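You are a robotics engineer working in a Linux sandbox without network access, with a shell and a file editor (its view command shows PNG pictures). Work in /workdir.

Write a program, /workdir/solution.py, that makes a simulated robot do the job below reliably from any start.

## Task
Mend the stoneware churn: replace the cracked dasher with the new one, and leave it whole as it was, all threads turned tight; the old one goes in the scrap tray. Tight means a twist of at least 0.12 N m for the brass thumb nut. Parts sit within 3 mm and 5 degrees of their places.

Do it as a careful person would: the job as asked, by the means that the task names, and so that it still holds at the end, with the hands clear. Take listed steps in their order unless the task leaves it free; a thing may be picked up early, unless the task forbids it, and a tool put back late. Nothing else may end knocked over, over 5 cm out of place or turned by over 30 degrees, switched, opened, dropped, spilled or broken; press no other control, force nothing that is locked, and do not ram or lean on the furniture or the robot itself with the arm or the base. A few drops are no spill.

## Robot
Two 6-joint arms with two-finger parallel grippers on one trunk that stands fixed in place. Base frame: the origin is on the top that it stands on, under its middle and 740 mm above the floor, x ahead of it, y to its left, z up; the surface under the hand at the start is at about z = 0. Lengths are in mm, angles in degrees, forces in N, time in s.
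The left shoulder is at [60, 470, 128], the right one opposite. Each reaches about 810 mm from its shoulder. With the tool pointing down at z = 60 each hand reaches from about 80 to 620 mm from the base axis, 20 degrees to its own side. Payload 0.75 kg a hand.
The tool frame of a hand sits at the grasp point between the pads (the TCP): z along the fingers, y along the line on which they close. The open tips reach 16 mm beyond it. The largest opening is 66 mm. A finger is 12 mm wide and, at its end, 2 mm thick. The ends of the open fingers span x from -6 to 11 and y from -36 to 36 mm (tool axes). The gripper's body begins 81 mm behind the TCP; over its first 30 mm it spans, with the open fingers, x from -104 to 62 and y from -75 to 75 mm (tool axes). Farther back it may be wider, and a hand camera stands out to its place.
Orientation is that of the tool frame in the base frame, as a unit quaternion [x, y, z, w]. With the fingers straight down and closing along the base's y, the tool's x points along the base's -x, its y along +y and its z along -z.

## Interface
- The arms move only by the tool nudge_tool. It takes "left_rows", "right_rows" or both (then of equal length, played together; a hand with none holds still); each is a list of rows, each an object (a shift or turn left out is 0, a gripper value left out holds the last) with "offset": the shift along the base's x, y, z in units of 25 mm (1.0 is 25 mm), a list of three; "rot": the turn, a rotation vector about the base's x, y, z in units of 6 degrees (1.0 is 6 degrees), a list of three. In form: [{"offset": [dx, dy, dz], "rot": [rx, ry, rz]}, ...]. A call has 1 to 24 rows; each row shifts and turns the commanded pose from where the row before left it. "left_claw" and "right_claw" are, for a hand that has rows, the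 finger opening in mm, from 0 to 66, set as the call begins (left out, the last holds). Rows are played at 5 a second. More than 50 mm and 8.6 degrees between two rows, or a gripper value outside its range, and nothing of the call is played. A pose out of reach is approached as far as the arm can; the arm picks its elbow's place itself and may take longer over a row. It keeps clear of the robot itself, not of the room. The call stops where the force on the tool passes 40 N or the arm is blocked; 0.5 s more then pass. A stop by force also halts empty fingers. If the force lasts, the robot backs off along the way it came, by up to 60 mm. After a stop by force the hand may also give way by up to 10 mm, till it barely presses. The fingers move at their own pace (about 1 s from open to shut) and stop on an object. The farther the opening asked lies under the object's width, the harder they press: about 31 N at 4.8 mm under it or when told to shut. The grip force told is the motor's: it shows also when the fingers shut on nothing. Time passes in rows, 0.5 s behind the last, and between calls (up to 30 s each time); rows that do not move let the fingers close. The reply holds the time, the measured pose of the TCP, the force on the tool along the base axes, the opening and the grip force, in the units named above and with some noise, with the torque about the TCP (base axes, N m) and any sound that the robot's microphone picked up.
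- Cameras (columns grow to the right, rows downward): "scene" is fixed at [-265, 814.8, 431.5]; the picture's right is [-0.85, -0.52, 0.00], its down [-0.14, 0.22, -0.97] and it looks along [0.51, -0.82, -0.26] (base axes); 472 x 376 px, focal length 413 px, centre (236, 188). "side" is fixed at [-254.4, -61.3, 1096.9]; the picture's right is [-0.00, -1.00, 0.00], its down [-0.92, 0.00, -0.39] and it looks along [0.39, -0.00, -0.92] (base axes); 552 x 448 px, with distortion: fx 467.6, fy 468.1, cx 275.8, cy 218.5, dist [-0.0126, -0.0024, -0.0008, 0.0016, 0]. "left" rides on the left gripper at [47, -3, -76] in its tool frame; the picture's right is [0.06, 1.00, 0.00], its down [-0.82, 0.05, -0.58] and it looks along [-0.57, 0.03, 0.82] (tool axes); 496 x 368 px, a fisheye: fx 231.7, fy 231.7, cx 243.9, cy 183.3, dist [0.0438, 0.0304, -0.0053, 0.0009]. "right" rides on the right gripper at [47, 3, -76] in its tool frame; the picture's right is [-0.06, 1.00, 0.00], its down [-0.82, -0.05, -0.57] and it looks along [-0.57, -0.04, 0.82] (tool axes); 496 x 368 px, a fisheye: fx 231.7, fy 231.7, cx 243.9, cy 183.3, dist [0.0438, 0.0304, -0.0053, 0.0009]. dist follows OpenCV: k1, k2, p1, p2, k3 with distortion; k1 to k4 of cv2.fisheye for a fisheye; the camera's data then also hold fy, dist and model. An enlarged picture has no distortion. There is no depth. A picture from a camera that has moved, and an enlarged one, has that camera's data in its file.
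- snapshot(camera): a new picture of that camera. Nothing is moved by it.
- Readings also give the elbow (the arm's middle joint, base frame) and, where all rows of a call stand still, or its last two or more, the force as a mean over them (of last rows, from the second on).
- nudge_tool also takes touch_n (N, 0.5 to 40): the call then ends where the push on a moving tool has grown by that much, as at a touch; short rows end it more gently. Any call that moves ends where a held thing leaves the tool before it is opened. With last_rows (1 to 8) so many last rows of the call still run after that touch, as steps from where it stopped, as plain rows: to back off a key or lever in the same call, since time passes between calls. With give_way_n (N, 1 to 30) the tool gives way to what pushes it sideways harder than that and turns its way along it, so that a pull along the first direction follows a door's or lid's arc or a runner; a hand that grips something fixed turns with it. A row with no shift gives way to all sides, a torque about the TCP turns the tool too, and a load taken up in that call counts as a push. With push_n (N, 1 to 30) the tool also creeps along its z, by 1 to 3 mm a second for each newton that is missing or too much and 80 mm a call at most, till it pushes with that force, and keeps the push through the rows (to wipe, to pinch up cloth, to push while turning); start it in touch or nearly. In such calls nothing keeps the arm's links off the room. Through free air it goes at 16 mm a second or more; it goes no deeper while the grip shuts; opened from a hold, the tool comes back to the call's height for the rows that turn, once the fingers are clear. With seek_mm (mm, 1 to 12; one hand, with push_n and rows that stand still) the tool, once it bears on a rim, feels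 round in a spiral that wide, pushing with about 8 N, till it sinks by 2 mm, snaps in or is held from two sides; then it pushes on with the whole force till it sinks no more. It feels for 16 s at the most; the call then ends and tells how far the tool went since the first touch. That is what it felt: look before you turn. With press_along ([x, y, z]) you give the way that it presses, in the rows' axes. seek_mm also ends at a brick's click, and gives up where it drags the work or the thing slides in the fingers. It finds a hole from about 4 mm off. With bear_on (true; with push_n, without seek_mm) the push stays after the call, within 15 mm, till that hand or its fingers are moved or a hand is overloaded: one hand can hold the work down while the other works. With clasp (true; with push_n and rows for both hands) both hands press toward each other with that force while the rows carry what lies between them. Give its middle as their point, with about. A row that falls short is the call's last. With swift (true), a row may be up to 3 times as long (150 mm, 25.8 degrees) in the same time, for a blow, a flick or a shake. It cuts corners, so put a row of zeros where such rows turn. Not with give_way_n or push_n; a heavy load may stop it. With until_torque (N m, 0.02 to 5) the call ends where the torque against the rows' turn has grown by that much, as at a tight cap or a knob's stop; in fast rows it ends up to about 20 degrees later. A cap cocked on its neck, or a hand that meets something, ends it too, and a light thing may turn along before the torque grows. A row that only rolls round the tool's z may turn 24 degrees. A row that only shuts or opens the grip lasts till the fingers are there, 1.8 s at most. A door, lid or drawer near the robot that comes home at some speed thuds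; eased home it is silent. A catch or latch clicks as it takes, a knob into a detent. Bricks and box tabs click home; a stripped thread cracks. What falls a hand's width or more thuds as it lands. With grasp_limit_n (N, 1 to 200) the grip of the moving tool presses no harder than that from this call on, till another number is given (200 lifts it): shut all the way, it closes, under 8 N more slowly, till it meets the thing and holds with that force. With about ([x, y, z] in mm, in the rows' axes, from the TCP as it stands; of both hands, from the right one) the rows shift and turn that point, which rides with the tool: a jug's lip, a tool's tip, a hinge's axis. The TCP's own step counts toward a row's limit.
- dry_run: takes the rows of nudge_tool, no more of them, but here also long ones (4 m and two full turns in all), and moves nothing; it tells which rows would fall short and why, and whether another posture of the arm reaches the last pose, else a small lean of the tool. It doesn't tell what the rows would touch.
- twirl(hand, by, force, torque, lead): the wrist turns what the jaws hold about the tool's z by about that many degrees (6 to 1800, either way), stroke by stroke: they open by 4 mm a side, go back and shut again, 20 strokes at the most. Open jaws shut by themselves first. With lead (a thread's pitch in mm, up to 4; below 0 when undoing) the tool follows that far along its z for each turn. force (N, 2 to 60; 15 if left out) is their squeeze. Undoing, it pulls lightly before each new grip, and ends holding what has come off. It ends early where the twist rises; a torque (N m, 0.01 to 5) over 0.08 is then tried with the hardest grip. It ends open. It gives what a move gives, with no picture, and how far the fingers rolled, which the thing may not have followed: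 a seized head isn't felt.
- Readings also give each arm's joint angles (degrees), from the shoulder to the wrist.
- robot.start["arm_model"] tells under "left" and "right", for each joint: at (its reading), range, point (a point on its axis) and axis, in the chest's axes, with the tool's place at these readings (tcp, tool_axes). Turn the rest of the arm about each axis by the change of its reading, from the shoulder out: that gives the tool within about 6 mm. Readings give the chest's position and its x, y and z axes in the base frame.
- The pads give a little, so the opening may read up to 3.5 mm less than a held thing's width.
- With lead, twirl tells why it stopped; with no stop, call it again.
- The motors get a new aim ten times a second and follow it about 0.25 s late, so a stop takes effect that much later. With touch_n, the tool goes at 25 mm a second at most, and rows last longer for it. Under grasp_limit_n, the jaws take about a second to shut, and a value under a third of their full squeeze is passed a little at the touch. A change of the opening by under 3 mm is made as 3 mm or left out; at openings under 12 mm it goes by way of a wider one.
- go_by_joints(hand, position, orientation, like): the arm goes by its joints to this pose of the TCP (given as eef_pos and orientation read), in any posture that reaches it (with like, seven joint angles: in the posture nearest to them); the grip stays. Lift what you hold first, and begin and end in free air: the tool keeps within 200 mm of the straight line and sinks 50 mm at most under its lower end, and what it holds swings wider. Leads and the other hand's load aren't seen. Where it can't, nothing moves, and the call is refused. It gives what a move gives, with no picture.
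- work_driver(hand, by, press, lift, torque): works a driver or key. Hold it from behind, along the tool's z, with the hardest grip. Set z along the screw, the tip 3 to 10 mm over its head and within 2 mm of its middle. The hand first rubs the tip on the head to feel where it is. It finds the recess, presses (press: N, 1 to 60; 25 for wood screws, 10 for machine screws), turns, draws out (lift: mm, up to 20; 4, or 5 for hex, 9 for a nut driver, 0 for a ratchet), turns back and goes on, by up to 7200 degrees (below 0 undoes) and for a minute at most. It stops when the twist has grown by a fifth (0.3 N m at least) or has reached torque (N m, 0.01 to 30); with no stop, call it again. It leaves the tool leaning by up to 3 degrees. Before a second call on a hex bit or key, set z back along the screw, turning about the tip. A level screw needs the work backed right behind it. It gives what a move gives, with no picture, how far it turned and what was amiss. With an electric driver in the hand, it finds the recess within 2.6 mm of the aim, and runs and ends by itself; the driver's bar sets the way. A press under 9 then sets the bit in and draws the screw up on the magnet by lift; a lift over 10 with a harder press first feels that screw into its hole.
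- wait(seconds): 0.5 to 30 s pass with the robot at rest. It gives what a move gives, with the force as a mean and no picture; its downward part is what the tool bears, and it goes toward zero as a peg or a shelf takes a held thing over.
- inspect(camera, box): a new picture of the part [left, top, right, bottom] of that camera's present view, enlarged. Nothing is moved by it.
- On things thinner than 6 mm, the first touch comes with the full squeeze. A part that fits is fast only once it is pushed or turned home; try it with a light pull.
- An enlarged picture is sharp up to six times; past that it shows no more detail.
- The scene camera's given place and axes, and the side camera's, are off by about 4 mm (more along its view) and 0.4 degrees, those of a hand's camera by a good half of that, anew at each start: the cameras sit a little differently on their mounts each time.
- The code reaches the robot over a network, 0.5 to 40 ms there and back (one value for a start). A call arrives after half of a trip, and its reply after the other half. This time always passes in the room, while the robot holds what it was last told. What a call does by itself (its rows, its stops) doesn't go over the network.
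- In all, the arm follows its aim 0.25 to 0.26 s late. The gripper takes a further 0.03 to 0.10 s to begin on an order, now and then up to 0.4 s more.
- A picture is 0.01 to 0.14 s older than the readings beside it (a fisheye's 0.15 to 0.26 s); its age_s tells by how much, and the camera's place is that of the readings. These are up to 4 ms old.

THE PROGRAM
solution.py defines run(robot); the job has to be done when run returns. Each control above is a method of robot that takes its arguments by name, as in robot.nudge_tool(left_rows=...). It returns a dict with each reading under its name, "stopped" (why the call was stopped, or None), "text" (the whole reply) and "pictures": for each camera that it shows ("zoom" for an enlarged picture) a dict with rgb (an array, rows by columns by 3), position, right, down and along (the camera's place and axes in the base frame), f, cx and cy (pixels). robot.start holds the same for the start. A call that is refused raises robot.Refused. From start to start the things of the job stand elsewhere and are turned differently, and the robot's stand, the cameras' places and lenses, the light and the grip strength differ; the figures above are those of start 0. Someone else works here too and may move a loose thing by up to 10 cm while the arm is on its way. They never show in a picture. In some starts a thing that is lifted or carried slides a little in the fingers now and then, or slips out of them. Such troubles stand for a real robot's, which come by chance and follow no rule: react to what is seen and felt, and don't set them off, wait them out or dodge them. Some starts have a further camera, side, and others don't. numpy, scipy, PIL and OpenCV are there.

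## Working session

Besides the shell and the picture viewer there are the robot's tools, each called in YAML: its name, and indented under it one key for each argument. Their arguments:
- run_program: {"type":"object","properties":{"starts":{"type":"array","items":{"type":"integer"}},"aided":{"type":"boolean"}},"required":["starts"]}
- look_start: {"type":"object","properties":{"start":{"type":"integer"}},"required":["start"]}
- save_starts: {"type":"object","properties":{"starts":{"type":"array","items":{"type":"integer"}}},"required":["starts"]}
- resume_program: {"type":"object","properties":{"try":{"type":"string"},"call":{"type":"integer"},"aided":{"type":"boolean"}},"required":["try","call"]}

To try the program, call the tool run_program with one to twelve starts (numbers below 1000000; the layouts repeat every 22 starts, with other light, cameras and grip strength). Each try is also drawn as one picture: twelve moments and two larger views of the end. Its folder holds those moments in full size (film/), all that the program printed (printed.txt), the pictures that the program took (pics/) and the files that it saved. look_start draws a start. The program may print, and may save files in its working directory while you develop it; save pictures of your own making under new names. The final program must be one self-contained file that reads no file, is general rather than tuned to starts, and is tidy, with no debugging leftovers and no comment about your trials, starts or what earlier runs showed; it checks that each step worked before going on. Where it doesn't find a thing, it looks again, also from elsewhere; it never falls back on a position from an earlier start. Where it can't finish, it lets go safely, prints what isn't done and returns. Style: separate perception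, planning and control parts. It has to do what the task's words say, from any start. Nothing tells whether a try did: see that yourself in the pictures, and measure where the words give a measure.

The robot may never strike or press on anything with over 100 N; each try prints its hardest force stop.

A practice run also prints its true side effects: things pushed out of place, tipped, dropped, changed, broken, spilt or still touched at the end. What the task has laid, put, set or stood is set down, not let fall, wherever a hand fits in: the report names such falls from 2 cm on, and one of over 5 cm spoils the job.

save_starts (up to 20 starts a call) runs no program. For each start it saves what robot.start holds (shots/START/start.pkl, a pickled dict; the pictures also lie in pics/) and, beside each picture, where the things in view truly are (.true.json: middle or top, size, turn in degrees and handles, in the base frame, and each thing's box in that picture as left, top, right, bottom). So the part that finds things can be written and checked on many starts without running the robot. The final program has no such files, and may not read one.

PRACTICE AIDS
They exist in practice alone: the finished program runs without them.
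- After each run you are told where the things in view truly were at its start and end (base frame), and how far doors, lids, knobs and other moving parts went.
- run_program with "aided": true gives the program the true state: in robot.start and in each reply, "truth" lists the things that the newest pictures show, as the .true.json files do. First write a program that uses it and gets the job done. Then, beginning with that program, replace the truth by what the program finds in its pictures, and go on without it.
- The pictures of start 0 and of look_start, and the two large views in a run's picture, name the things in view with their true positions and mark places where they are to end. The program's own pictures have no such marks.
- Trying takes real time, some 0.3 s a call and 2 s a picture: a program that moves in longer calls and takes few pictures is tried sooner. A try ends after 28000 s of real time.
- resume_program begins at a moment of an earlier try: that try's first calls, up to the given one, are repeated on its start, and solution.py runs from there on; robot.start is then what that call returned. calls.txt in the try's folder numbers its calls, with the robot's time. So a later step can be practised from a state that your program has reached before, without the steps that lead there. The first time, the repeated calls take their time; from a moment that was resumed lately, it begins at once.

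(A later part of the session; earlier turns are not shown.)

```bash
cd /workdir/dev; cat src/40_scene.py; cat src/25_parts.py
```

```text
# ============================================================================
# Perception: finding the things, and keeping track of them
# ============================================================================

TABLE_GREEN = np.array([0.77, 1.0, 0.58])
CELL = 5.0
GRID = np.stack(np.meshgrid(np.arange(-400, 720, CELL), np.arange(-750, 755, CELL), indexing="ij"), -1)


class Sight(NamedTuple):
    """A picture from a hand's camera, with the readings of that hand."""
    hand: str
    reading: np.ndarray
    opening: float
    view: View


class Scene:
    """Where all things are. A thing stands on the table, and is in the filter, or rides on the churn or in a hand."""

    def __init__(self, world):
        self.world = world
        self.standing = []
        self.riding = {}    # name: carrier, and pose on it
        self.readings = {}  # the newest of each hand
        self.balance = {}   # for each camera, the gains that take out its colour cast
        self.room = self.table = None

    def pose(self, name):
        if name in HANDS:
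            return self.world.tool(name, self.readings[name])
        if name in self.riding:
            carrier, offset = self.riding[name]
            return self.pose(carrier) @ offset
        return self.world.pose(name)

    def carrier(self, name):
        return self.riding.get(name, (None,))[0]

    def held(self, hand):
        return next((name for name in self.riding if self.carrier(name) == hand), None)

    def names(self):
        return self.standing + [name for name in self.riding if self.carrier(name) in (*HANDS, *self.standing)]

    def forget(self, name):
        self.riding.pop(name, None)
        self.standing = [other for other in self.standing if other != name]

    def stand(self, name, T, doubt):
        """Note a thing as standing level at about this pose."""
        self.forget(name)
        self.standing.append(name)
        spin = doubt if KINDS[name].period else 0.01
        self.world.enter(name, upright(*T[:3, 3], yaw_of(T)), [doubt, doubt, 0.2, 0.1, 0.1, spin])

    def ride(self, name, carrier, offset):
        self.forget(name)
        self.riding[name] = (carrier, offset)

    def shape(self, name):
        """The shape of a thing with those that ride on it."""
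        shape = Shape().add(self.carrier(name) == "churn" and KINDS[name].top or KINDS[name].shape)
        for other, (carrier, offset) in self.riding.items():
            if carrier == name:
                shape.add(self.shape(other), offset)
        return shape

    def camera(self, sight):
        return self.world.camera(sight.hand, sight.reading)

    def relative(self, sight, name):
        """The pose of a thing in the camera's frame."""
        if self.carrier(name) == sight.hand:
            return inv(self.world.pose(sight.hand + " camera")) @ self.riding[name][1]
        return inv(self.camera(sight)) @ self.pose(name)

    def blockers(self, sight, name):
        """What may hide a thing and its riders, in the camera's frame."""
        solids = finger_shadow(sight.opening).placed(inv(self.world.pose(sight.hand + " camera")))
        for other in self.names():
            if name not in (other, self.carrier(other)):
                solids += KINDS[other].shape.placed(self.relative(sight, other))
        return solids + ROBOT.placed(inv(self.camera(sight)))

    def showing(self, sight, name):
        """The points of a thing that should show, in the camera's frame, and their share of its outline."""
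        T = self.relative(sight, name)
        points, _, _, seen = sight.view.visible(self.shape(name), T, self.blockers(sight, name))
        return apply(T, points), seen

    def observe(self, sight, name):
        """Check a standing thing in a picture; this also refines its pose and the errors of the arm."""
        self.world.loosen(sight.hand, [0.03] * 6)
        self.world.loosen(name, [0.3, 0.3, 0, 0, 0, 0.3 * bool(KINDS[name].period)])
        return self.world.observe(sight, name, self.shape(name), self.blockers(sight, name)).good

    def measure(self, sight, name, shift, height, tilt, turns=(0,)):
        """Measure how a thing sits on its carrier, given how far it may be off."""
        shape, T, blockers = self.shape(name), self.relative(sight, name), self.blockers(sight, name)
        doubt = covariance(shift, shift, height, tilt, tilt, 5 if KINDS[name].period else 0.01)
        fit = max((sight.view.fit(shape, T @ upright(yaw=yaw), doubt, blockers) for yaw in turns), key=lambda f: f.match)
        if fit.match > 0.6:
            carrier, offset = self.riding[name]
            self.riding[name] = (carrier, offset @ inv(T) @ fit.pose)
        return fit.match > 0.6

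    def colours(self, sight):
        return sight.view.colours(self.balance[sight.hand])

    def bare_table(self, sight, name):
        """A map of where the picture should show the bare table, if it weren't for a thing."""
        cells, bare = GRID[::2, ::2], self.table[::2, ::2].copy()
        points = apply(inv(self.camera(sight)), at_height(cells[bare], 0))
        bare[bare] = ~hidden(points, np.zeros(3), self.blockers(sight, name))
        return cv2.resize(cv2.erode(np.float32(bare), np.ones((3, 3))), GRID.shape[1::-1])

    def evidence(self, sight, layer, z=0.0, bare=None):
        """A layer of the picture, as a map at some height; it may be kept to where the bare table lies behind."""
        camera = self.camera(sight)
        points = apply(inv(camera), np.dstack([GRID, np.full(GRID.shape[:2], z)]))
        pixels = np.where(points[..., 2:] > 0, sight.view.pixels(points), -9)
        result = cv2.remap(layer, np.float32(pixels), None, cv2.INTER_LINEAR)
        if bare is not None:
            behind = camera[:2, 3] + (GRID - camera[:2, 3]) * camera[2, 3] / max(camera[2, 3] - z, 1)
            result *= cv2.remap(bare, np.float32((behind - GRID[0, 0])[..., ::-1] / CELL), None, cv2.INTER_LINEAR)
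        return result

    def map_table(self, sights):
        """Note the table's colour, how far it reaches, and how much bare room there is round each cell of it."""
        for hand in HANDS:
            samples = np.vstack([sight.view.table_colours() for sight in sights if sight.hand == hand])
            self.balance[hand] = TABLE_GREEN / np.median(samples, 0)
        green = np.max([self.evidence(sight, self.colours(sight)["green"]) for sight in sights], 0) > 0.5
        self.room = CELL * cv2.distanceTransform(np.uint8(green), cv2.DIST_L2, 5)
        low, high = np.percentile(GRID[self.room > 30], [0.3, 99.7], axis=0)
        self.table = ((GRID > low - 30) & (GRID < high + 30)).all(-1)

    def free_room(self, without=()):
        """For each cell, how far it lies from the robot's feet and from the things that stand about."""
        feet = np.abs(GRID) * (0, 1) + np.maximum(GRID, 60) * (1, 0)
        room = np.minimum(norm(GRID) - 48, np.where(GRID[..., 0] > -150, norm(feet - (60, 470)) - 100, 999))
        for name in self.standing:
            if name not in without:
                room = np.minimum(room, KINDS[name].distance(self.pose(name), GRID))
        return room

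    def propose(self, sights, name, count):
        """The standing poses at which the colours of the pictures speak most for a thing."""
        kind, layers = KINDS[name], []
        views = [(sight, self.colours(sight), self.bare_table(sight, name)) for sight in sights]
        room = self.table * self.free_room((name, "tray") if name == "old dasher" else (name,))
        for colour, points in kind.marks:
            maps = np.array([self.evidence(sight, colours[colour], points[0, 2], bare) for sight, colours, bare in views])
            if colour == "green":
                layers.append(np.where(np.abs(maps).max(0) > 0.5, 2 * np.maximum(maps.max(0), 0), np.float32(1)))
            else:
                maps = np.array([cv2.dilate(layer, np.ones((3, 3))) for layer in maps]) if kind.thin else maps
                layers.append(maps.sum(0) / np.maximum(np.abs(maps).sum(0), 1))
        yaws = np.arange(0, max(kind.period, 1), 5 if name == "leaflet" else 10)
        scores = np.array([sum(gather(layer, apply(upright(yaw=yaw), points)) for layer, (_, points) in zip(layers, kind.marks))
                           for yaw in yaws])
        scores[:, room < 0.2 * kind.radius] = 0
        poses = []
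        while len(poses) < count and scores.max() > 0.35 * (len(layers) + 1):
            k, i, j = np.unravel_index(scores.argmax(), scores.shape)
            poses.append(upright(*GRID[i, j], 0, yaws[k]))
            similar = np.abs(wrap(yaws - yaws[k], max(kind.period, 1))) < (50 if kind.period == 90 else 30)
            scores[similar[:, None, None] & (norm(GRID - GRID[i, j]) < 0.4 * kind.radius + 10)] = 0
        return poses

    def best_fit(self, sight, name, guesses, doubt):
        """The best of the fits that start from some poses; None if too little shows."""
        shape, blockers, to_camera = self.shape(name), self.blockers(sight, name), inv(self.camera(sight))
        fits = [sight.view.fit(shape, to_camera @ T, doubt, blockers) for T in guesses]
        fits = sorted((fit for fit in fits if fit.seen > 0.35), key=lambda fit: -fit.match)[:6]
        fits = [sight.view.fit(shape, fit.pose, doubt / 4, blockers) for fit in fits]
        return max((fit for fit in fits if fit.seen > 0.45), key=lambda fit: fit.match, default=None)

    def detect(self, sight, name):
        """The fit of a thing standing anywhere in a picture, or None. Its place is found first, then its turn."""
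        period, places, fit = KINDS[name].period, self.propose([sight], name, 3), None
        doubt = covariance(6, 6, 5, 1.7, 1.7, 6 if period else 0.01)
        for step in ({90: 15, 180: 45}.get(period, 360), 15):
            yaws = range(0, {0: 1, 90: 90}.get(period, 360), step)
            fit = self.best_fit(sight, name, [T @ upright(yaw=yaw) for T in places for yaw in yaws], doubt)
            if fit is None:
                return None
            places = [self.camera(sight) @ fit.pose]
        return fit if fit.sure else None

    def find_on_churn(self, sight, name):
        """Search a picture for a part on its seat, or caught above it and askew, and note how it sits."""
        kind, churn = KINDS[name], self.pose("churn")
        heights = [kind.seat] if kind.top else np.arange(kind.seat, ROD_TOP, 6)
        guesses = [churn @ upright(z=z, yaw=yaw) @ frame(axes=turn((0, tilt, 0)))
                   for z in heights for tilt in (0, 13, 26) if tilt == 0 or z > kind.seat
                   for yaw in range(0, 360, 20 if kind.period else 60 if tilt else 360)]
        self.ride(name, "churn", upright(z=kind.seat))
        fit = self.best_fit(sight, name, guesses, covariance(2.5, 2.5, 3, 5, 5, 7 if kind.period else 0.01))
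        if fit is None or not fit.sure:
            self.forget(name)
            return False
        self.ride(name, "churn", inv(churn) @ self.camera(sight) @ fit.pose)
        return True

    def find(self, sight, name):
        """Search a picture for a thing, wherever it stands, and note its pose."""
        fit = self.detect(sight, name)
        if fit is None:
            return False
        T = self.camera(sight) @ fit.pose
        if name in self.standing:
            T = nearest_turn(T, self.pose(name), KINDS[name].period)
        place = upright(*T[:2, 3], TRAY_FLOOR * (name != "tray" and self.in_tray(T)), yaw_of(T))
        if name == "tray":   # its sides are too alike to learn the errors of the arm from it
            self.stand(name, place, 5)
            return True
        lesson = (sight, name, self.shape(name), fit, KINDS[name].period)
        if name not in self.standing or not self.world.learn(*lesson):
            self.stand(name, place, 50)
            self.world.learn(*lesson)
        return self.observe(sight, name)

    def spot(self, sight, name):
        """Look for a standing thing in a picture, first where it was."""
        return name in self.standing and name != "tray" and self.observe(sight, name) or self.find(sight, name)

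    def in_tray(self, T):
        return "tray" in self.standing and norm((T - self.pose("tray"))[:2, 3]) < 45

    def over_churn(self, T):
        return norm((T - self.pose("churn"))[:2, 3]) < 80

    def height(self, name):
        """How far a part on the churn is above its seat."""
        return self.riding[name][1][2, 3] - KINDS[name].seat

    def seated(self, name, above=0.0):
        """Whether a part is on the rod, and no higher than this above its seat."""
        if self.carrier(name) != "churn":
            return False
        offset = self.riding[name][1]
        return self.height(name) < above + 2.5 and norm(offset[:2, 3]) < 3 and tilt_of(offset) < 10


def gather(layer, points):
    """For each cell of a map, the map's mean over some points round that cell."""
    cells = np.round(points[:, :2] / CELL).astype(int)
    half = np.abs(cells).max()
    kernel = np.zeros((2 * half + 1,) * 2, np.float32)
    np.add.at(kernel, tuple((cells + half).T), 1 / len(points))
    return cv2.filter2D(layer, -1, kernel, borderType=cv2.BORDER_CONSTANT)
# ============================================================================
# Perception: what the things look like. Each has its origin on its axis, at its foot.
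# ============================================================================

def fingers(opening):
    shape = Shape()
    for side in (-1, 1):
        inner, root = opening / 2, opening / 2 + 3.5
        tip = [(x, side * y, 16) for x, y in rect(-1.85, 8.2, inner, inner + 1.6)]
        knuckle = [(x, side * y, -20) for x, y in rect(-14.8, 15.2, root, root + 14.4)]
        shape.wedge(tip, knuckle, [6, 1, 6, 0], [16, 0, 16, 0])
    return shape


def finger_shadow(opening):
    """The fingers with a margin, as things that hide others."""
    shape = Shape()
    for side in (-1, 1):
        inner = opening / 2 - 1.5
        tip = [(x, side * y, 17.5) for x, y in rect(-3.5, 9.5, inner, inner + 5)]
        shape.wedge(tip, [(x, side * y, -60) for x, y in rect(-31, 25, inner, inner + 38)])
        shape.prism(rect(-25, 22, *sorted(side * (inner + np.array([22, 75])))), -75, -38, along=0, up=0)
    return shape


def crock_shape():
    """The board, the crock, and the rod in it with its stud. The board counts most, since it alone shows the turn."""
    shape = Shape().lathe([(0, 15), (65.3, 15), (65.3, 105), (63.5, 106), (58, 106), (57, 105), (57, 25)],
                          count=60, rungs=0, weights=[0, 1, 1, 1, 1])
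    shape.solids = []
    for k in range(12):
        shape.add(Shape().prism(rect(57.5, 62.5, -15.4, 15.4), 15, 104.5, along=0, up=0), upright(yaw=30 * k))
    shape.prism(rect(-90, 90, -80, 80), 0, 15.1, along=24, up=0, top=2, bottom=0)
    shape.lathe([(0, 30), (4, 30), (4, 141.6), (3, 142)], count=12, rungs=8, weights=[0, 1])
    return shape.lathe([(0, 142), (3, 142), (3, 152), (2.1, 153), (0, 153)], count=12, rungs=6, weights=[0, 1, 1])


def dasher_head():
    return Shape().prism(hexagon(17), 99, 111, along=5, bottom=0).lathe([(9, 111), (4.5, 111), (4.5, 100)], count=16)


def dasher_shape():
    shape = dasher_head().lathe([(0, 0), (10, 0), (10, 99), (8, 99)], count=24, rungs=8, weights=[0, 1])
    for k in range(4):
        shape.add(Shape().prism(rect(10, 50, -2.5, 2.5), 0, 60, along=[6, 1, 6, 0], up=[0, 6, 6, 0]), upright(yaw=90 * k))
    return shape


def lid_shape():
    return (Shape().lathe([(0, 6), (66, 6), (66, 14.9), (62.9, 17.9), (23, 17.9)], count=72, rungs=0)
            .lathe([(30, 17.9), (23, 17.9), (23, 27), (22, 28), (12, 28), (12, 0)], count=32, rungs=0, weights=[0.5, 1, 1, 1]))


def crank_shape():
    return (Shape().lathe([(0, 0), (17, 0), (17, 12), (8, 12)], count=36, rungs=3).hole(hexagon(18), 12)
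            .prism(rect(14, 65.5, -6.7, 6.7), 0.8, 7.2, along=[8, 2, 8, 0], up=0)
            .lathe([(0, 8.4), (8.9, 8.4), (8.9, 40), (7.4, 42), (0, 42)], at=(56, 0), count=16, rungs=5, weights=[0.5, 1, 1]))


def nut_shape():
    return (Shape().lathe([(0, 0), (13.1, 0), (13.1, 11)], count=24, rungs=2, weights=[0.3])
            .lathe([(12.5, 11), (12.5, 12), (3.35, 12), (3.35, 0)], count=32, rungs=0, weights=[1, 0.5]))


def tray_shape():
    """Only its outside shows reliably, since it is of bright metal."""
    shape = Shape().prism(rect(-85, 85, -75, 75), 1, 35, along=14, up=0, bottom=0.3)
    shape.solids = []
    for k, (out, side) in enumerate([(85, 75), (75, 85)] * 2):
        shape.add(Shape().prism(rect(out - 3, out, -side, side), 1, 35, along=0, up=0), upright(yaw=90 * k))
    return shape


def leaflet_shape():
    near, far = ([(x, -97, 0), (x, -1, 265), (x, 1, 265), (x, 97, 0)] for x in (-210, 210))
    return Shape().wedge(near, far, [16, 0, 16, 0], [30, 30, 0, 30]).wedge(far, near, [16, 0, 16, 0])


def robot_shape():
    """The mast, and the feet of both arms."""
    shape = Shape().lathe([(0, 0), (48, 0), (48, 70)], rungs=0)
    shape.wedge(at_height(rect(-35, 30, -28, 28), 60), at_height(rect(-230, -150, -28, 28), 600))
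    for y in (-470, 470):
        shape.lathe([(0, 0), (105, 0), (105, 25)], at=(60, y), rungs=0).lathe([(0, 0), (65, 0), (65, 150)], at=(60, y), rungs=0)
        shape.prism(rect(-140, 60, y - 55, y + 55), 0, 80, along=0, up=0)
    return shape


def patch(outline, z, inner=0.0):
    """Points that fill an outline round the origin."""
    return at_height(np.vstack([outline * share for share in np.linspace(inner, 1, 4)]), z)


def border(x, y):
    """Points along a rectangle of these half sizes."""
    corners = rect(-x, x, -y, y)
    return np.vstack([a + spread(12) * (b - a) for a, b in zip(corners, np.roll(corners, -1, 0))])


@dataclass(eq=False)
class Kind:
    shape: Shape
    half: tuple           # half its length and width; a width of 0 stands for a circle
    period: float         # the turn after which it looks about the same; 0 if round
    marks: list           # colours, and level patches of points where they show
    seat: float = 0.0     # height of its foot in the churn
    entry: float = 0.0    # height of its foot where it begins to go over what holds it there
    grip: float = 0.0     # height over its foot at which the pads hold it
    depth: float = 0.0    # how far that place lies beyond the TCP
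    width: float = 0.0    # between the fingers
    opening: float = 0.0
    top: Shape = None     # what shows of it in the churn, if not all
    thin: bool = False    # whether its marks are narrower than a cell of the map

    def grasp(self, T, axes, aside=2.0):
        """The tool pose with these axes that has the part between its pads, a little aside, where they are wider."""
        return frame(apply(T, self.grip * UP), axes) @ frame((-aside, 0, -self.depth))

    @property
    def radius(self):
        return norm(self.half)

    def distance(self, T, points):
        """How far points on the table lie from the footprint."""
        local = (points - T[:2, 3]) @ T[:2, :2]
        return norm(np.maximum(np.abs(local) - self.half, 0)) if self.half[1] else norm(local) - self.radius


ROD_TOP = 153.0
TRAY_FLOOR = 4.0


def dasher_kind():
    cross = np.vstack([ring(r, 4) for r in range(15, 50, 5)])
    marks = [("not green", at_height(points, z)) for points, z in ((cross, 10), (cross, 55), (ring(4, 4), 80), (ring(4, 4), 105))]
    return Kind(dasher_shape(), (51, 0), 90, marks + [("green", at_height(ring(62, 24), 0))],
                seat=30, entry=ROD_TOP, grip=86, width=20, opening=42, top=dasher_head(), thin=True)


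KINDS = {
    "churn": Kind(crock_shape(), (90, 80), 180, [
        ("wood", patch(border(85, 75), 15, 0.9)), ("not green", patch(ring(60, 24), 106)),
        ("green", at_height(border(100, 90), 0))]),
    "tray": Kind(tray_shape(), (85, 75), 180, [
        ("grey", patch(border(72, 62), 4)), ("not green", patch(border(80, 70), 35, 0.9)),
        ("green", at_height(border(95, 85), 0))]),
    "leaflet": Kind(leaflet_shape(), (210, 97), 180, [
        *[("not green", patch(border(203, 92 - 0.36 * z), z, 0.7)) for z in (0, 100, 200)],
        ("green", at_height(border(222, 109), 0))]),
    "new dasher": dasher_kind(),
    "old dasher": dasher_kind(),
    "lid": Kind(lid_shape(), (66, 0), 0, [("wood", patch(ring(60, 24), 18)), ("green", at_height(ring(76, 24), 0))],
                seat=100, entry=ROD_TOP, grip=24, depth=12.5, width=46, opening=64),
    "crank": Kind(crank_shape(), (66, 0), 360, [
        ("red", patch(ring(14, 12), 12, 0.8)), ("red", at_height(np.c_[np.arange(20, 46, 3), np.zeros(9)], 7)),
        ("green", at_height(border(52, 26) + (25, 0), 0))],
        seat=129, entry=141, grip=7, depth=13, width=34, opening=50),
    "nut": Kind(nut_shape(), (14, 0), 0, [("wood", patch(ring(9, 8), 12, 0.5)), ("green", at_height(ring(24, 16), 0))],
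                seat=142, entry=ROD_TOP, grip=7, depth=12, width=26, opening=40),
}
ROBOT = robot_shape()
```

```bash
cd /workdir/dev; cat ../tools/l.py; cat dbg.py; ls ../021_start15 ../021_start15/pics | head -30; python ../tools/l.py 021_start15 185 226 '' 1 | cut -c1-260
```

```text
#!/usr/bin/env python
# l.py RUN from to [filter-regex] : compact log view
import sys,re,glob
run=glob.glob('/workdir/runs/'+sys.argv[1]+'*')[0];a=int(sys.argv[2]) if sys.argv[2:] else 0;b=int(sys.argv[3]) if sys.argv[3:] else 9999;f=sys.argv[4] if sys.argv[4:] else '.'
for l in open(run+'/log.txt'):
    m=re.match(r' *(\d+) ',l)
    if not m or not a<=int(m[1])<=b or not re.search(f,l):continue
    l=re.sub(r' +',' ',l.strip()).replace('[ ','[').replace(' ]',']').replace('-0. ','0 ').replace('. ',' ').replace('.]',']').replace(' True','').replace('.0,',',').replace('.0]',']')
    if not sys.argv[5:]:l=re.sub(r'TRUE.*','',l)
    print(l[:230])
# ---- development logging ----
import pickle,traceback,functools,sys,time
WALL=open('wall.txt','w')
np.set_printoptions(precision=1,suppress=True,linewidth=250)
LOG=open('log.txt','w');DEPTH=[0];TRUTH={}
TN={'churn':'stoneware churn','tray':'scrap tray','new dasher':'new dasher','old dasher':'cracked dasher','lid':'wooden churn lid','crank':'red churn crank','nut':'brass thumb nut','leaflet':'leaflet'}
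def log(*a): print(TAPE.n,'%.1f %.1f'%(time.time()%1e5,time.process_time()),a[0],file=WALL,flush=True);print('%4d'%TAPE.n,' '*DEPTH[0],*a,file=LOG,flush=True)
def fm(x):
    if isinstance(x,np.ndarray) and x.shape==(4,4):return '<%s|%.0f t%.1f>'%(x[:3,3],yaw_of(x),min(tilt_of(x),180-tilt_of(x)))
    if isinstance(x,Arm):return x.hand
    if callable(x):return getattr(x,'__name__','step')
    if isinstance(x,Sight):return 'sight'
    if isinstance(x,(list,tuple)):return '('+','.join(fm(y) for y in x[:4])+')'
    if isinstance(x,float):return '%.2f'%x
    return str(x)
def tru(name):
    t=TRUTH.get(TN.get(name))
    return '' if not t else 'TRUE(%d) %s z%s yaw %s tilt %s'%(t['n'],t['centre'][:2],t['foot_top_z'],t['yaw'],t['tilt'])
def traced(cls,name):
    f=getattr(cls,name)
    @functools.wraps(f)
    def g(s,*a,**k):
        log('>',name,*[fm(x) for x in a]);DEPTH[0]+=1
        try:r=f(s,*a,**k)
        except Exception as e:
            DEPTH[0]-=1;log('!',name,repr(e));raise
        DEPTH[0]-=1
        if r is not None:log('<',name,fm(r))
        return r
    setattr(cls,name,g)
for n in list(vars(Job)):
    if not n.startswith('_') and callable(vars(Job)[n]) and not isinstance(vars(Job)[n],staticmethod) and n not in('use','churn_arm','spot','check','gauge','gauge_held','seat_pose','over_nut','arrived','rest','placing','target','feel','turn_nut'):traced(Job,n)
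_note=Arm.note
def note(s,reply):
    _note(s,reply)
    for t in reply.get('truth') or []:
        if 'centre' in t:TRUTH[t['name']]={**t,'n':TAPE.n}
Arm.note=note
_play=Arm.play
def play(s,rows,claw=None,**o):
    r=_play(s,rows,claw,**o);fr=sys._getframe(1);chain=[]
    while fr and len(chain)<3:
        if fr.f_code.co_name not in('follow','move','g'):chain.append(fr.f_code.co_name)
        fr=fr.f_back
    MSG[:]=['.',s.hand[0],chain[0],fm(s.pose),'F',np.round(s.force).astype(int),'Tz %.2f'%s.torque[2],'op %.1f'%s.opening,s.reply['stopped'] or '']
    if chain[0]!='step' or not r:log(*MSG)
    return r
MSG=[]
Arm.play=play
_step=Stroke.step
def step(st,goal,length):
    _step(st,goal,length);log('.',MSG[1],'s%.1f'%length,MSG[3],MSG[5],'gap %.1f %s lag %.1f push %.0f'%(st.gap(goal),st.miss(goal)[:2],st.lag,st.push))
Stroke.step=step
def draw(view,items,blockers=(),sc=2):
    im=cv2.resize(view.rgb,None,fx=sc,fy=sc,interpolation=cv2.INTER_CUBIC)
    for shape,T in items:
        P,tg,w,_=view.visible(shape,T,blockers)
        if not len(P):continue
        uv,n=view.project(T,P,tg);off,st=view.edges_near(uv,n,2)
        for q,o,s in zip(uv,off,st):
            cv2.circle(im,tuple(np.round(((q+.5)*sc-.5)*8).astype(int)),12,(0,255,255) if abs(o)<1 and s>5 else (255,0,255),-1,cv2.LINE_AA,3)
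    return im
FITS=[]
_fit=View.fit
def fit(s,*a,**k):
    r=_fit(s,*a,**k);FITS.append(r);return r
View.fit=fit
def watched(name):
    f=getattr(Scene,name)
    def g(s,sight,thing,*a):
        del FITS[:];old=s.pose(thing) if thing in s.names() else None
        r=f(s,sight,thing,*a);b=FITS[-1] if name=='observe' else max(FITS,key=lambda x:x.match,default=Fit(0,0,0,0))
        known=thing in s.names()
        log('#',name,thing,r,'m %.2f s %.2f'%(b.match,b.seen),fm(s.pose(thing)) if known else '','d %s'%log6(inv(old)@s.pose(thing)) if old is not None else '','off '+fm(s.riding[thing][1]) if name=='measure' else '',tru(thing))
        if known and os.environ.get('DRAW'):
            im=draw(sight.view,[(s.shape(thing),s.relative(sight,thing))],s.blockers(sight,thing));cv2.putText(im,'%d %s %s %.2f'%(TAPE.n,name,thing,b.match),(5,28),0,1,(255,255,0),2)
            cv2.imwrite('f%04d_%s_%s.jpg'%(TAPE.n,name,thing.replace(' ','')),im[:,:,::-1])
        return r
    setattr(Scene,name,g)
for n in('observe','measure','find','find_on_churn'):watched(n)
_run0=run
def run(robot):
    try:_run0(robot)
    except Exception:
        log(traceback.format_exc());print(traceback.format_exc().strip().split('\n')[-1][-200:])
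185  r travel <[328.9 -447.3 328.6]|-175 t0.3> F [1 1 -6] Tz -0.01 op 65.5
185 > take_hold left old dasher <[241.9 68.2 85.9]|134 t0.0>
186  l travel <[241.8 68.8 152.1]|134 t0.7> F [-4 10 -2] Tz -0.08 op 42.0
187 # observe old dasher m 0.83 s 0.98 <[240.7 69.7 -0.1]|-89 t0.0> d [0 0.2 0 0 0 0.6] TRUE(186) [240, 67] z[0, 111] yaw 91.0 tilt 0
188  l s25.0 <[240.9 67.6 128]|134 t0.6> [1 -2 4] gap 42.0 [1.2 0.6] lag 0.0 push -2
189  l s25.0 <[243.7 68.3 103.7]|134 t1.1> [0 -2 4] gap 17.8 [-1.6 -0.1] lag 0.0 push -1
190  l pause <[243.7 68.7 102.7]|134 t1.1> F [1 -1 4] Tz -0.02 op 42.0
191 # observe old dasher m 0.78 s 0.86 <[240.6 69.8 -0.1]|-89 t0.1> d [-0.1 -0.1 0 0 0 0.1] TRUE(190) [240, 67] z[0, 111] yaw 91.0 tilt 0
192  l s10.2 <[242.5 68 92.8]|134 t0.7> [0 -2 5] gap 6.9 [-0.4 0.3] lag 0.0 push -1
193  l s5.0 <[241.9 68.9 87.7]|134 t0.6> [1 -2 5] gap 1.7 [0.1 -0.6] lag 0.0 push -1
194  l s2.0 <[242.2 68.2 85.4]|134 t0.7> [1 -2 4] gap -0.5 [-0.1 0.1] lag 0.0 push -1
195  l relax <[241.7 69.4 85.1]|134 t0.7> F [-1 3 0] Tz -0.02 op 20.9
195 > lift left old dasher
196  l s4.0 <[241.2 70.2 88.3]|134 t1.1> [-1 1 -6] gap 41.8 [0.5 -0.8] lag 0.8 push -3
197  l s4.0 <[241.4 70.3 91.2]|134 t1.4> [1 0 -7] gap 38.9 [0.3 -0.9] lag 1.9 push -2
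198  l s22.0 <[241 70.2 113.9]|134 t1.4> [0 0 -6] gap 36.2 [0.7 -0.8] lag 0.0 push -3
199  l s21.7 <[241.7 70.4 136.3]|134 t1.5> [0 1 -6] gap 13.7 [0 -1] lag 0.0 push -3
200  l pause <[242 70.7 137.3]|134 t1.5> F [-1 0 -6] Tz 0.03 op 20.9
201 # measure old dasher m 0.93 s 0.63 <[241.2 73.5 52.4]|-89 t1.2> d [-1.3 -0.1 0.2 -0.2 0.3 -0.1] off <[1.7 -0.7 84.9]|-136 t0.7> TRUE(200) [240, 70] z[51, 164] yaw 91.0 tilt 1
201 > set_down left old dasher <[63.6 253 4]|-98 t0.0> tray
201 > regard left tray <[62.9 251.9 218.9]|66 t0.7>
202  l travel <[62.9 252.9 218.8]|21 t0.7> F [0 -7 3] Tz 0.03 op 20.6
203 # find tray m 0.91 s 0.61 <[65 249.4 0]|-97 t0.0> d [3.4 2 0 0 0 0.9] TRUE(202) [68, 248] z[0, 35] yaw 83.0 tilt 0
203 < regard sight
204  l travel <[65.1 247.6 138.2]|82 t1.1> F [-1 1 4] Tz 0.01 op 20.6
205 # measure old dasher False m 0.38 s 0.63 <[66.2 249.7 53.3]|-142 t0.8> d [0 0 0 0 0 0] off <[1.7 -0.7 84.9]|-136 t0.7> TRUE(204) [67, 248] z[50, 163] yaw 47.0 tilt 1
205 # measure old dasher False m 0.45 s 0.77 <[66.2 249.7 53.3]|-142 t0.8> d [0 0 0 0 0 0] off <[1.7 -0.7 84.9]|-136 t0.7> TRUE(204) [67, 248] z[50, 163] yaw 47.0 tilt 1
205 ! set_down Trouble("the old dasher doesn't show in the hand")
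205 ! bring Trouble("the old dasher doesn't show in the hand")
205 > recover old dasher
205 > withdraw left
205 > locate old dasher
206 # measure old dasher False m 0.38 s 0.63 <[66.2 249.7 53.3]|-142 t0.8> d [0 0 0 0 0 0] off <[1.7 -0.7 84.9]|-136 t0.7> TRUE(204) [67, 248] z[50, 163] yaw 47.0 tilt 1
206 # measure old dasher False m 0.43 s 0.80 <[66.2 249.7 53.3]|-142 t0.8> d [0 0 0 0 0 0] off <[1.7 -0.7 84.9]|-136 t0.7> TRUE(204) [67, 248] z[50, 163] yaw 47.0 tilt 1
206 ! locate Trouble("the old dasher doesn't show in the hand")
206 ! recover Trouble("the old dasher doesn't show in the hand")
206 > recover old dasher
206 > withdraw left
206 > locate old dasher
207 # measure old dasher False m 0.38 s 0.63 <[66.2 249.7 53.3]|-142 t0.8> d [0 0 0 0 0 0] off <[1.7 -0.7 84.9]|-136 t0.7> TRUE(204) [67, 248] z[50, 163] yaw 47.0 tilt 1
207 # measure old dasher False m 0.46 s 0.80 <[66.2 249.7 53.3]|-142 t0.8> d [0 0 0 0 0 0] off <[1.7 -0.7 84.9]|-136 t0.7> TRUE(204) [67, 248] z[50, 163] yaw 47.0 tilt 1
207 ! locate Trouble("the old dasher doesn't show in the hand")
207 ! recover Trouble("the old dasher doesn't show in the hand")
207 > recover old dasher
207 > withdraw left
207 > locate old dasher
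208 # measure old dasher False m 0.36 s 0.63 <[66.2 249.7 53.3]|-142 t0.8> d [0 0 0 0 0 0] off <[1.7 -0.7 84.9]|-136 t0.7> TRUE(204) [67, 248] z[50, 163] yaw 47.0 tilt 1
208 # measure old dasher False m 0.43 s 0.77 <[66.2 249.7 53.3]|-142 t0.8> d [0 0 0 0 0 0] off <[1.7 -0.7 84.9]|-136 t0.7> TRUE(204) [67, 248] z[50, 163] yaw 47.0 tilt 1
208 ! locate Trouble("the old dasher doesn't show in the hand")
208 ! recover Trouble("the old dasher doesn't show in the hand")
208 > recover old dasher
208 > withdraw left
208 > locate old dasher
209 # measure old dasher False m 0.39 s 0.63 <[66.2 249.7 53.3]|-142 t0.8> d [0 0 0 0 0 0] off <[1.7 -0.7 84.9]|-136 t0.7> TRUE(204) [67, 248] z[50, 163] yaw 47.0 tilt 1
209 # measure old dasher False m 0.44 s 0.77 <[66.2 249.7 53.3]|-142 t0.8> d [0 0 0 0 0 0] off <[1.7 -0.7 84.9]|-136 t0.7> TRUE(204) [67, 248] z[50, 163] yaw 47.0 tilt 1
209 ! locate Trouble("the old dasher doesn't show in the hand")
209 ! recover Trouble("the old dasher doesn't show in the hand")
209 > recover old dasher
209 > withdraw left
209 > locate old dasher
210 # measure old dasher False m 0.38 s 0.63 <[66.2 249.7 53.3]|-142 t0.8> d [0 0 0 0 0 0] off <[1.7 -0.7 84.9]|-136 t0.7> TRUE(204) [67, 248] z[50, 163] yaw 47.0 tilt 1
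210 # measure old dasher False m 0.43 s 0.79 <[66.2 249.7 53.3]|-142 t0.8> d [0 0 0 0 0 0] off <[1.7 -0.7 84.9]|-136 t0.7> TRUE(204) [67, 248] z[50, 163] yaw 47.0 tilt 1
210 ! locate Trouble("the old dasher doesn't show in the hand")
210 ! recover Trouble("the old dasher doesn't show in the hand")
210 < attempt False
210 > attempt finish
210 > finish
210 > withdraw left
210 > bring old dasher table
210 > set_down left old dasher <[240 70 0]|0 t0.0> None
211  l travel <[239.1 69.4 134.2]|133 t0.8> F [0 -2 4] Tz -0.04 op 20.6
212 # measure old dasher m 0.94 s 0.64 <[238.5 71.6 48.9]|-81 t1.0> d [-0.3 0.6 -0.4 0.4 0.4 8.9] off <[1.5 0 85.3]|-145 t0.3> TRUE(211) [237, 69] z[48, 161] yaw 99.0 tilt 1
213  l s25.0 <[241.8 68.9 109.3]|125 t0.9> [1 -1 3] gap 24.0 [-1.2 0.2] lag 0.0 push -2
214  l s14.4 <[241 69.4 93.7]|125 t0.8> [0 -1 5] gap 8.4 [-0.5 -0.3] lag 0.0 push -1
215  l s3.0 <[240.9 69.4 90.2]|125 t0.5> [1 0 2] gap 9.9 [-0.4 -0.3] lag 0.0 push -3
216  l s3.0 <[241 68.9 87.3]|125 t0.6> [1 -2 4] gap 7.0 [-0.5 0.2] lag 0.0 push -1
217  l s3.0 <[240.3 68.3 85.5]|125 t0.3> [1 -2 5] gap 5.1 [0.3 0.8] lag 1.1 push -1
218  l s3.0 <[240.5 68.4 85.1]|124 t0.2> [1 -2 12] gap 4.7 [0 0.7] lag 3.7 push 7
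218 > let_go left old dasher
219  l relax <[240.1 69.3 85.3]|124 t0.4> F [-1 4 -2] Tz 0.03 op 20.6
220  l let_go <[239.6 70.8 143.9]|124 t0.9> F [0 0 -6] Tz 0.01 op 41.5
221 # observe old dasher m 0.81 s 0.96 <[239.6 70.9 0.1]|-89 t0.0> d [-1.3 -0.4 0.1 0 0 1.4] TRUE(220) [238, 69] z[0, 111] yaw 91.0 tilt 0
222  l travel <[328.7 445.1 330.1]|175 t0.3> F [1 0 -6] Tz 0.03 op 65.5
222 < attemptls: cannot access '../021_start15': No such file or directory
ls: cannot access '../021_start15/pics': No such file or directory
```

```bash
cd /workdir/dev; ls ../runs/021_start15*/ | head; ls ../runs/021_start15*/pics | tail -12; cat ../runs/021_start15*/printed.txt; python ../tools/l.py 021_start15 0 226 'stop|!|force' 1 | cut -c1-260 | head; cat data.py st.py
```

```text
calls.txt
film
film.png
log.txt
pics
printed.txt
solution.py
tape.pkl
wall.txt
238_zoom.json
238_zoom.png
239_zoom.json
239_zoom.png
240_zoom.json
240_zoom.png
241_zoom.json
241_zoom.png
243_zoom.json
243_zoom.png
253_left.json
253_left.png
Setback: the hand was stopped.
Setback: the old dasher doesn't show in the hand.
Setback: the old dasher doesn't show in the hand.
Setback: the old dasher doesn't show in the hand.
Setback: the old dasher doesn't show in the hand.
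Setback: the old dasher doesn't show in the hand.
Setback: the old dasher doesn't show in the hand.
Not done: bring the old dasher to the tray; bring the new dasher to the churn; bring the lid to the churn; put the crank back as it was; put the nut on and tighten it; look the churn over.
88  r step <[120.5 -290.8 17.6]|-99 t1.2> F [0 -2 6] Tz -0.04 op 25.8 stopped in row 1 (right hand): the force on the tool passed its limit at 47 N (the readings are from after the stop); the commanded pose is now the measured one
88 ! set_down Trouble('the hand was stopped')
88 ! bring Trouble('the hand was stopped')
205 ! set_down Trouble("the old dasher doesn't show in the hand")
205 ! bring Trouble("the old dasher doesn't show in the hand")
206 ! locate Trouble("the old dasher doesn't show in the hand")
206 ! recover Trouble("the old dasher doesn't show in the hand")
207 ! locate Trouble("the old dasher doesn't show in the hand")
207 ! recover Trouble("the old dasher doesn't show in the hand")
208 ! locate Trouble("the old dasher doesn't show in the hand")
# all recorded whole pictures of the hands, as sights, for the first part of each run
import sys,glob,pickle
import core
from core import *
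from tape_lib import read_tape,_unpack
from lay import tr
np.set_printoptions(precision=1,suppress=True,linewidth=220)
TN={'churn':'stoneware churn','tray':'scrap tray','new dasher':'new dasher','leaflet':'leaflet'}
class Fake:pass
def sights_of(run,upto=60):
    t=read_tape(f'/workdir/runs/{run}/tape.pkl');start=_unpack(t[0][2]);rb=Fake();rb.start=start
    sc=Scene(World(start));arms={h:Arm(rb,sc,None,h) for h in HANDS};out=[]
    for n,(name,kw,r) in enumerate(t[:upto]):
        if 'left_eef_pos' in r:
            for a in arms.values():a.note(r)
        if name=='snapshot' and kw['camera'] in HANDS:
            a=arms[kw['camera']];out.append(Sight(a.hand,a.reading,a.opening,View(_unpack(r)['pictures'][a.hand])))
    return sc,out
def runs(pat='01[23]'):return sorted((r.split('/')[-1] for r in glob.glob(f'/workdir/runs/{pat}_start*')),key=lambda r:int(r.split('start')[1]))
def truth(run,name):
    g=tr(int(run.split('start')[1])).get(TN[name])
    if not g:
        for _,_,r in read_tape(f'/workdir/runs/{run}/tape.pkl'):
            g=g or next((t for t in r.get('truth') or [] if t['name']==TN[name]),None)
    return upright(*g['centre'][:2],0,g['yaw'])
def crop(view,uv,size=200):
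    lo,hi=uv.min(0),uv.max(0);c=(lo+hi)/2;h=(hi-lo).max()/2+15
    M=np.array([[1,0,h-c[0]],[0,1,h-c[1]]])*size/(2*h);return cv2.warpAffine(view.rgb,M,(size,size),flags=cv2.INTER_CUBIC),M
def mont(ims,path,cols):
    ims=list(ims)
    while len(ims)%cols:ims.append(np.zeros_like(ims[0]))
    cv2.imwrite(path,np.vstack([np.hstack(ims[r:r+cols]) for r in range(0,len(ims),cols)])[:,:,::-1])
# state(run, n): the scene after call n of a run (replayed with its own code, cached), loaded into the present core; sight(run, n)
import os,subprocess,pickle,rp
from data import *
from ba2 import draw
from tape_lib import _unpack
def state(run,n):
    p=f'/tmp/state_{run}_{n}.pkl'
    if not os.path.exists(p):
        subprocess.run(['python','/workdir/dev/rp.py',run,str(n)],stdout=subprocess.DEVNULL);os.rename('/tmp/state.pkl',p)
    sc,pl=rp.restore(run,p);sc.riding.pop('stud',None);return sc,pl
_T={}
def sight(run,n,sc=None):
    t=_T.get(run) or _T.setdefault(run,read_tape(f'/workdir/runs/{run}/tape.pkl'));h=t[n][1]['camera']
    r=next(t[k][2] for k in range(n,-1,-1) if h+'_eef_pos' in t[k][2])
    s=Sight(h,frame(r[h+'_eef_pos'],Rotation.from_quat(r[h+'_orientation']).as_matrix()),r[h+'_opening'],View(list(_unpack(t[n][2])['pictures'].values())[0]))
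    if sc:sc.readings[h]=s.reading
    return s
def fm(x):return '<%s|%.0f t%.1f>'%(x[:3,3],yaw_of(x),min(tilt_of(x),180-tilt_of(x)))
```

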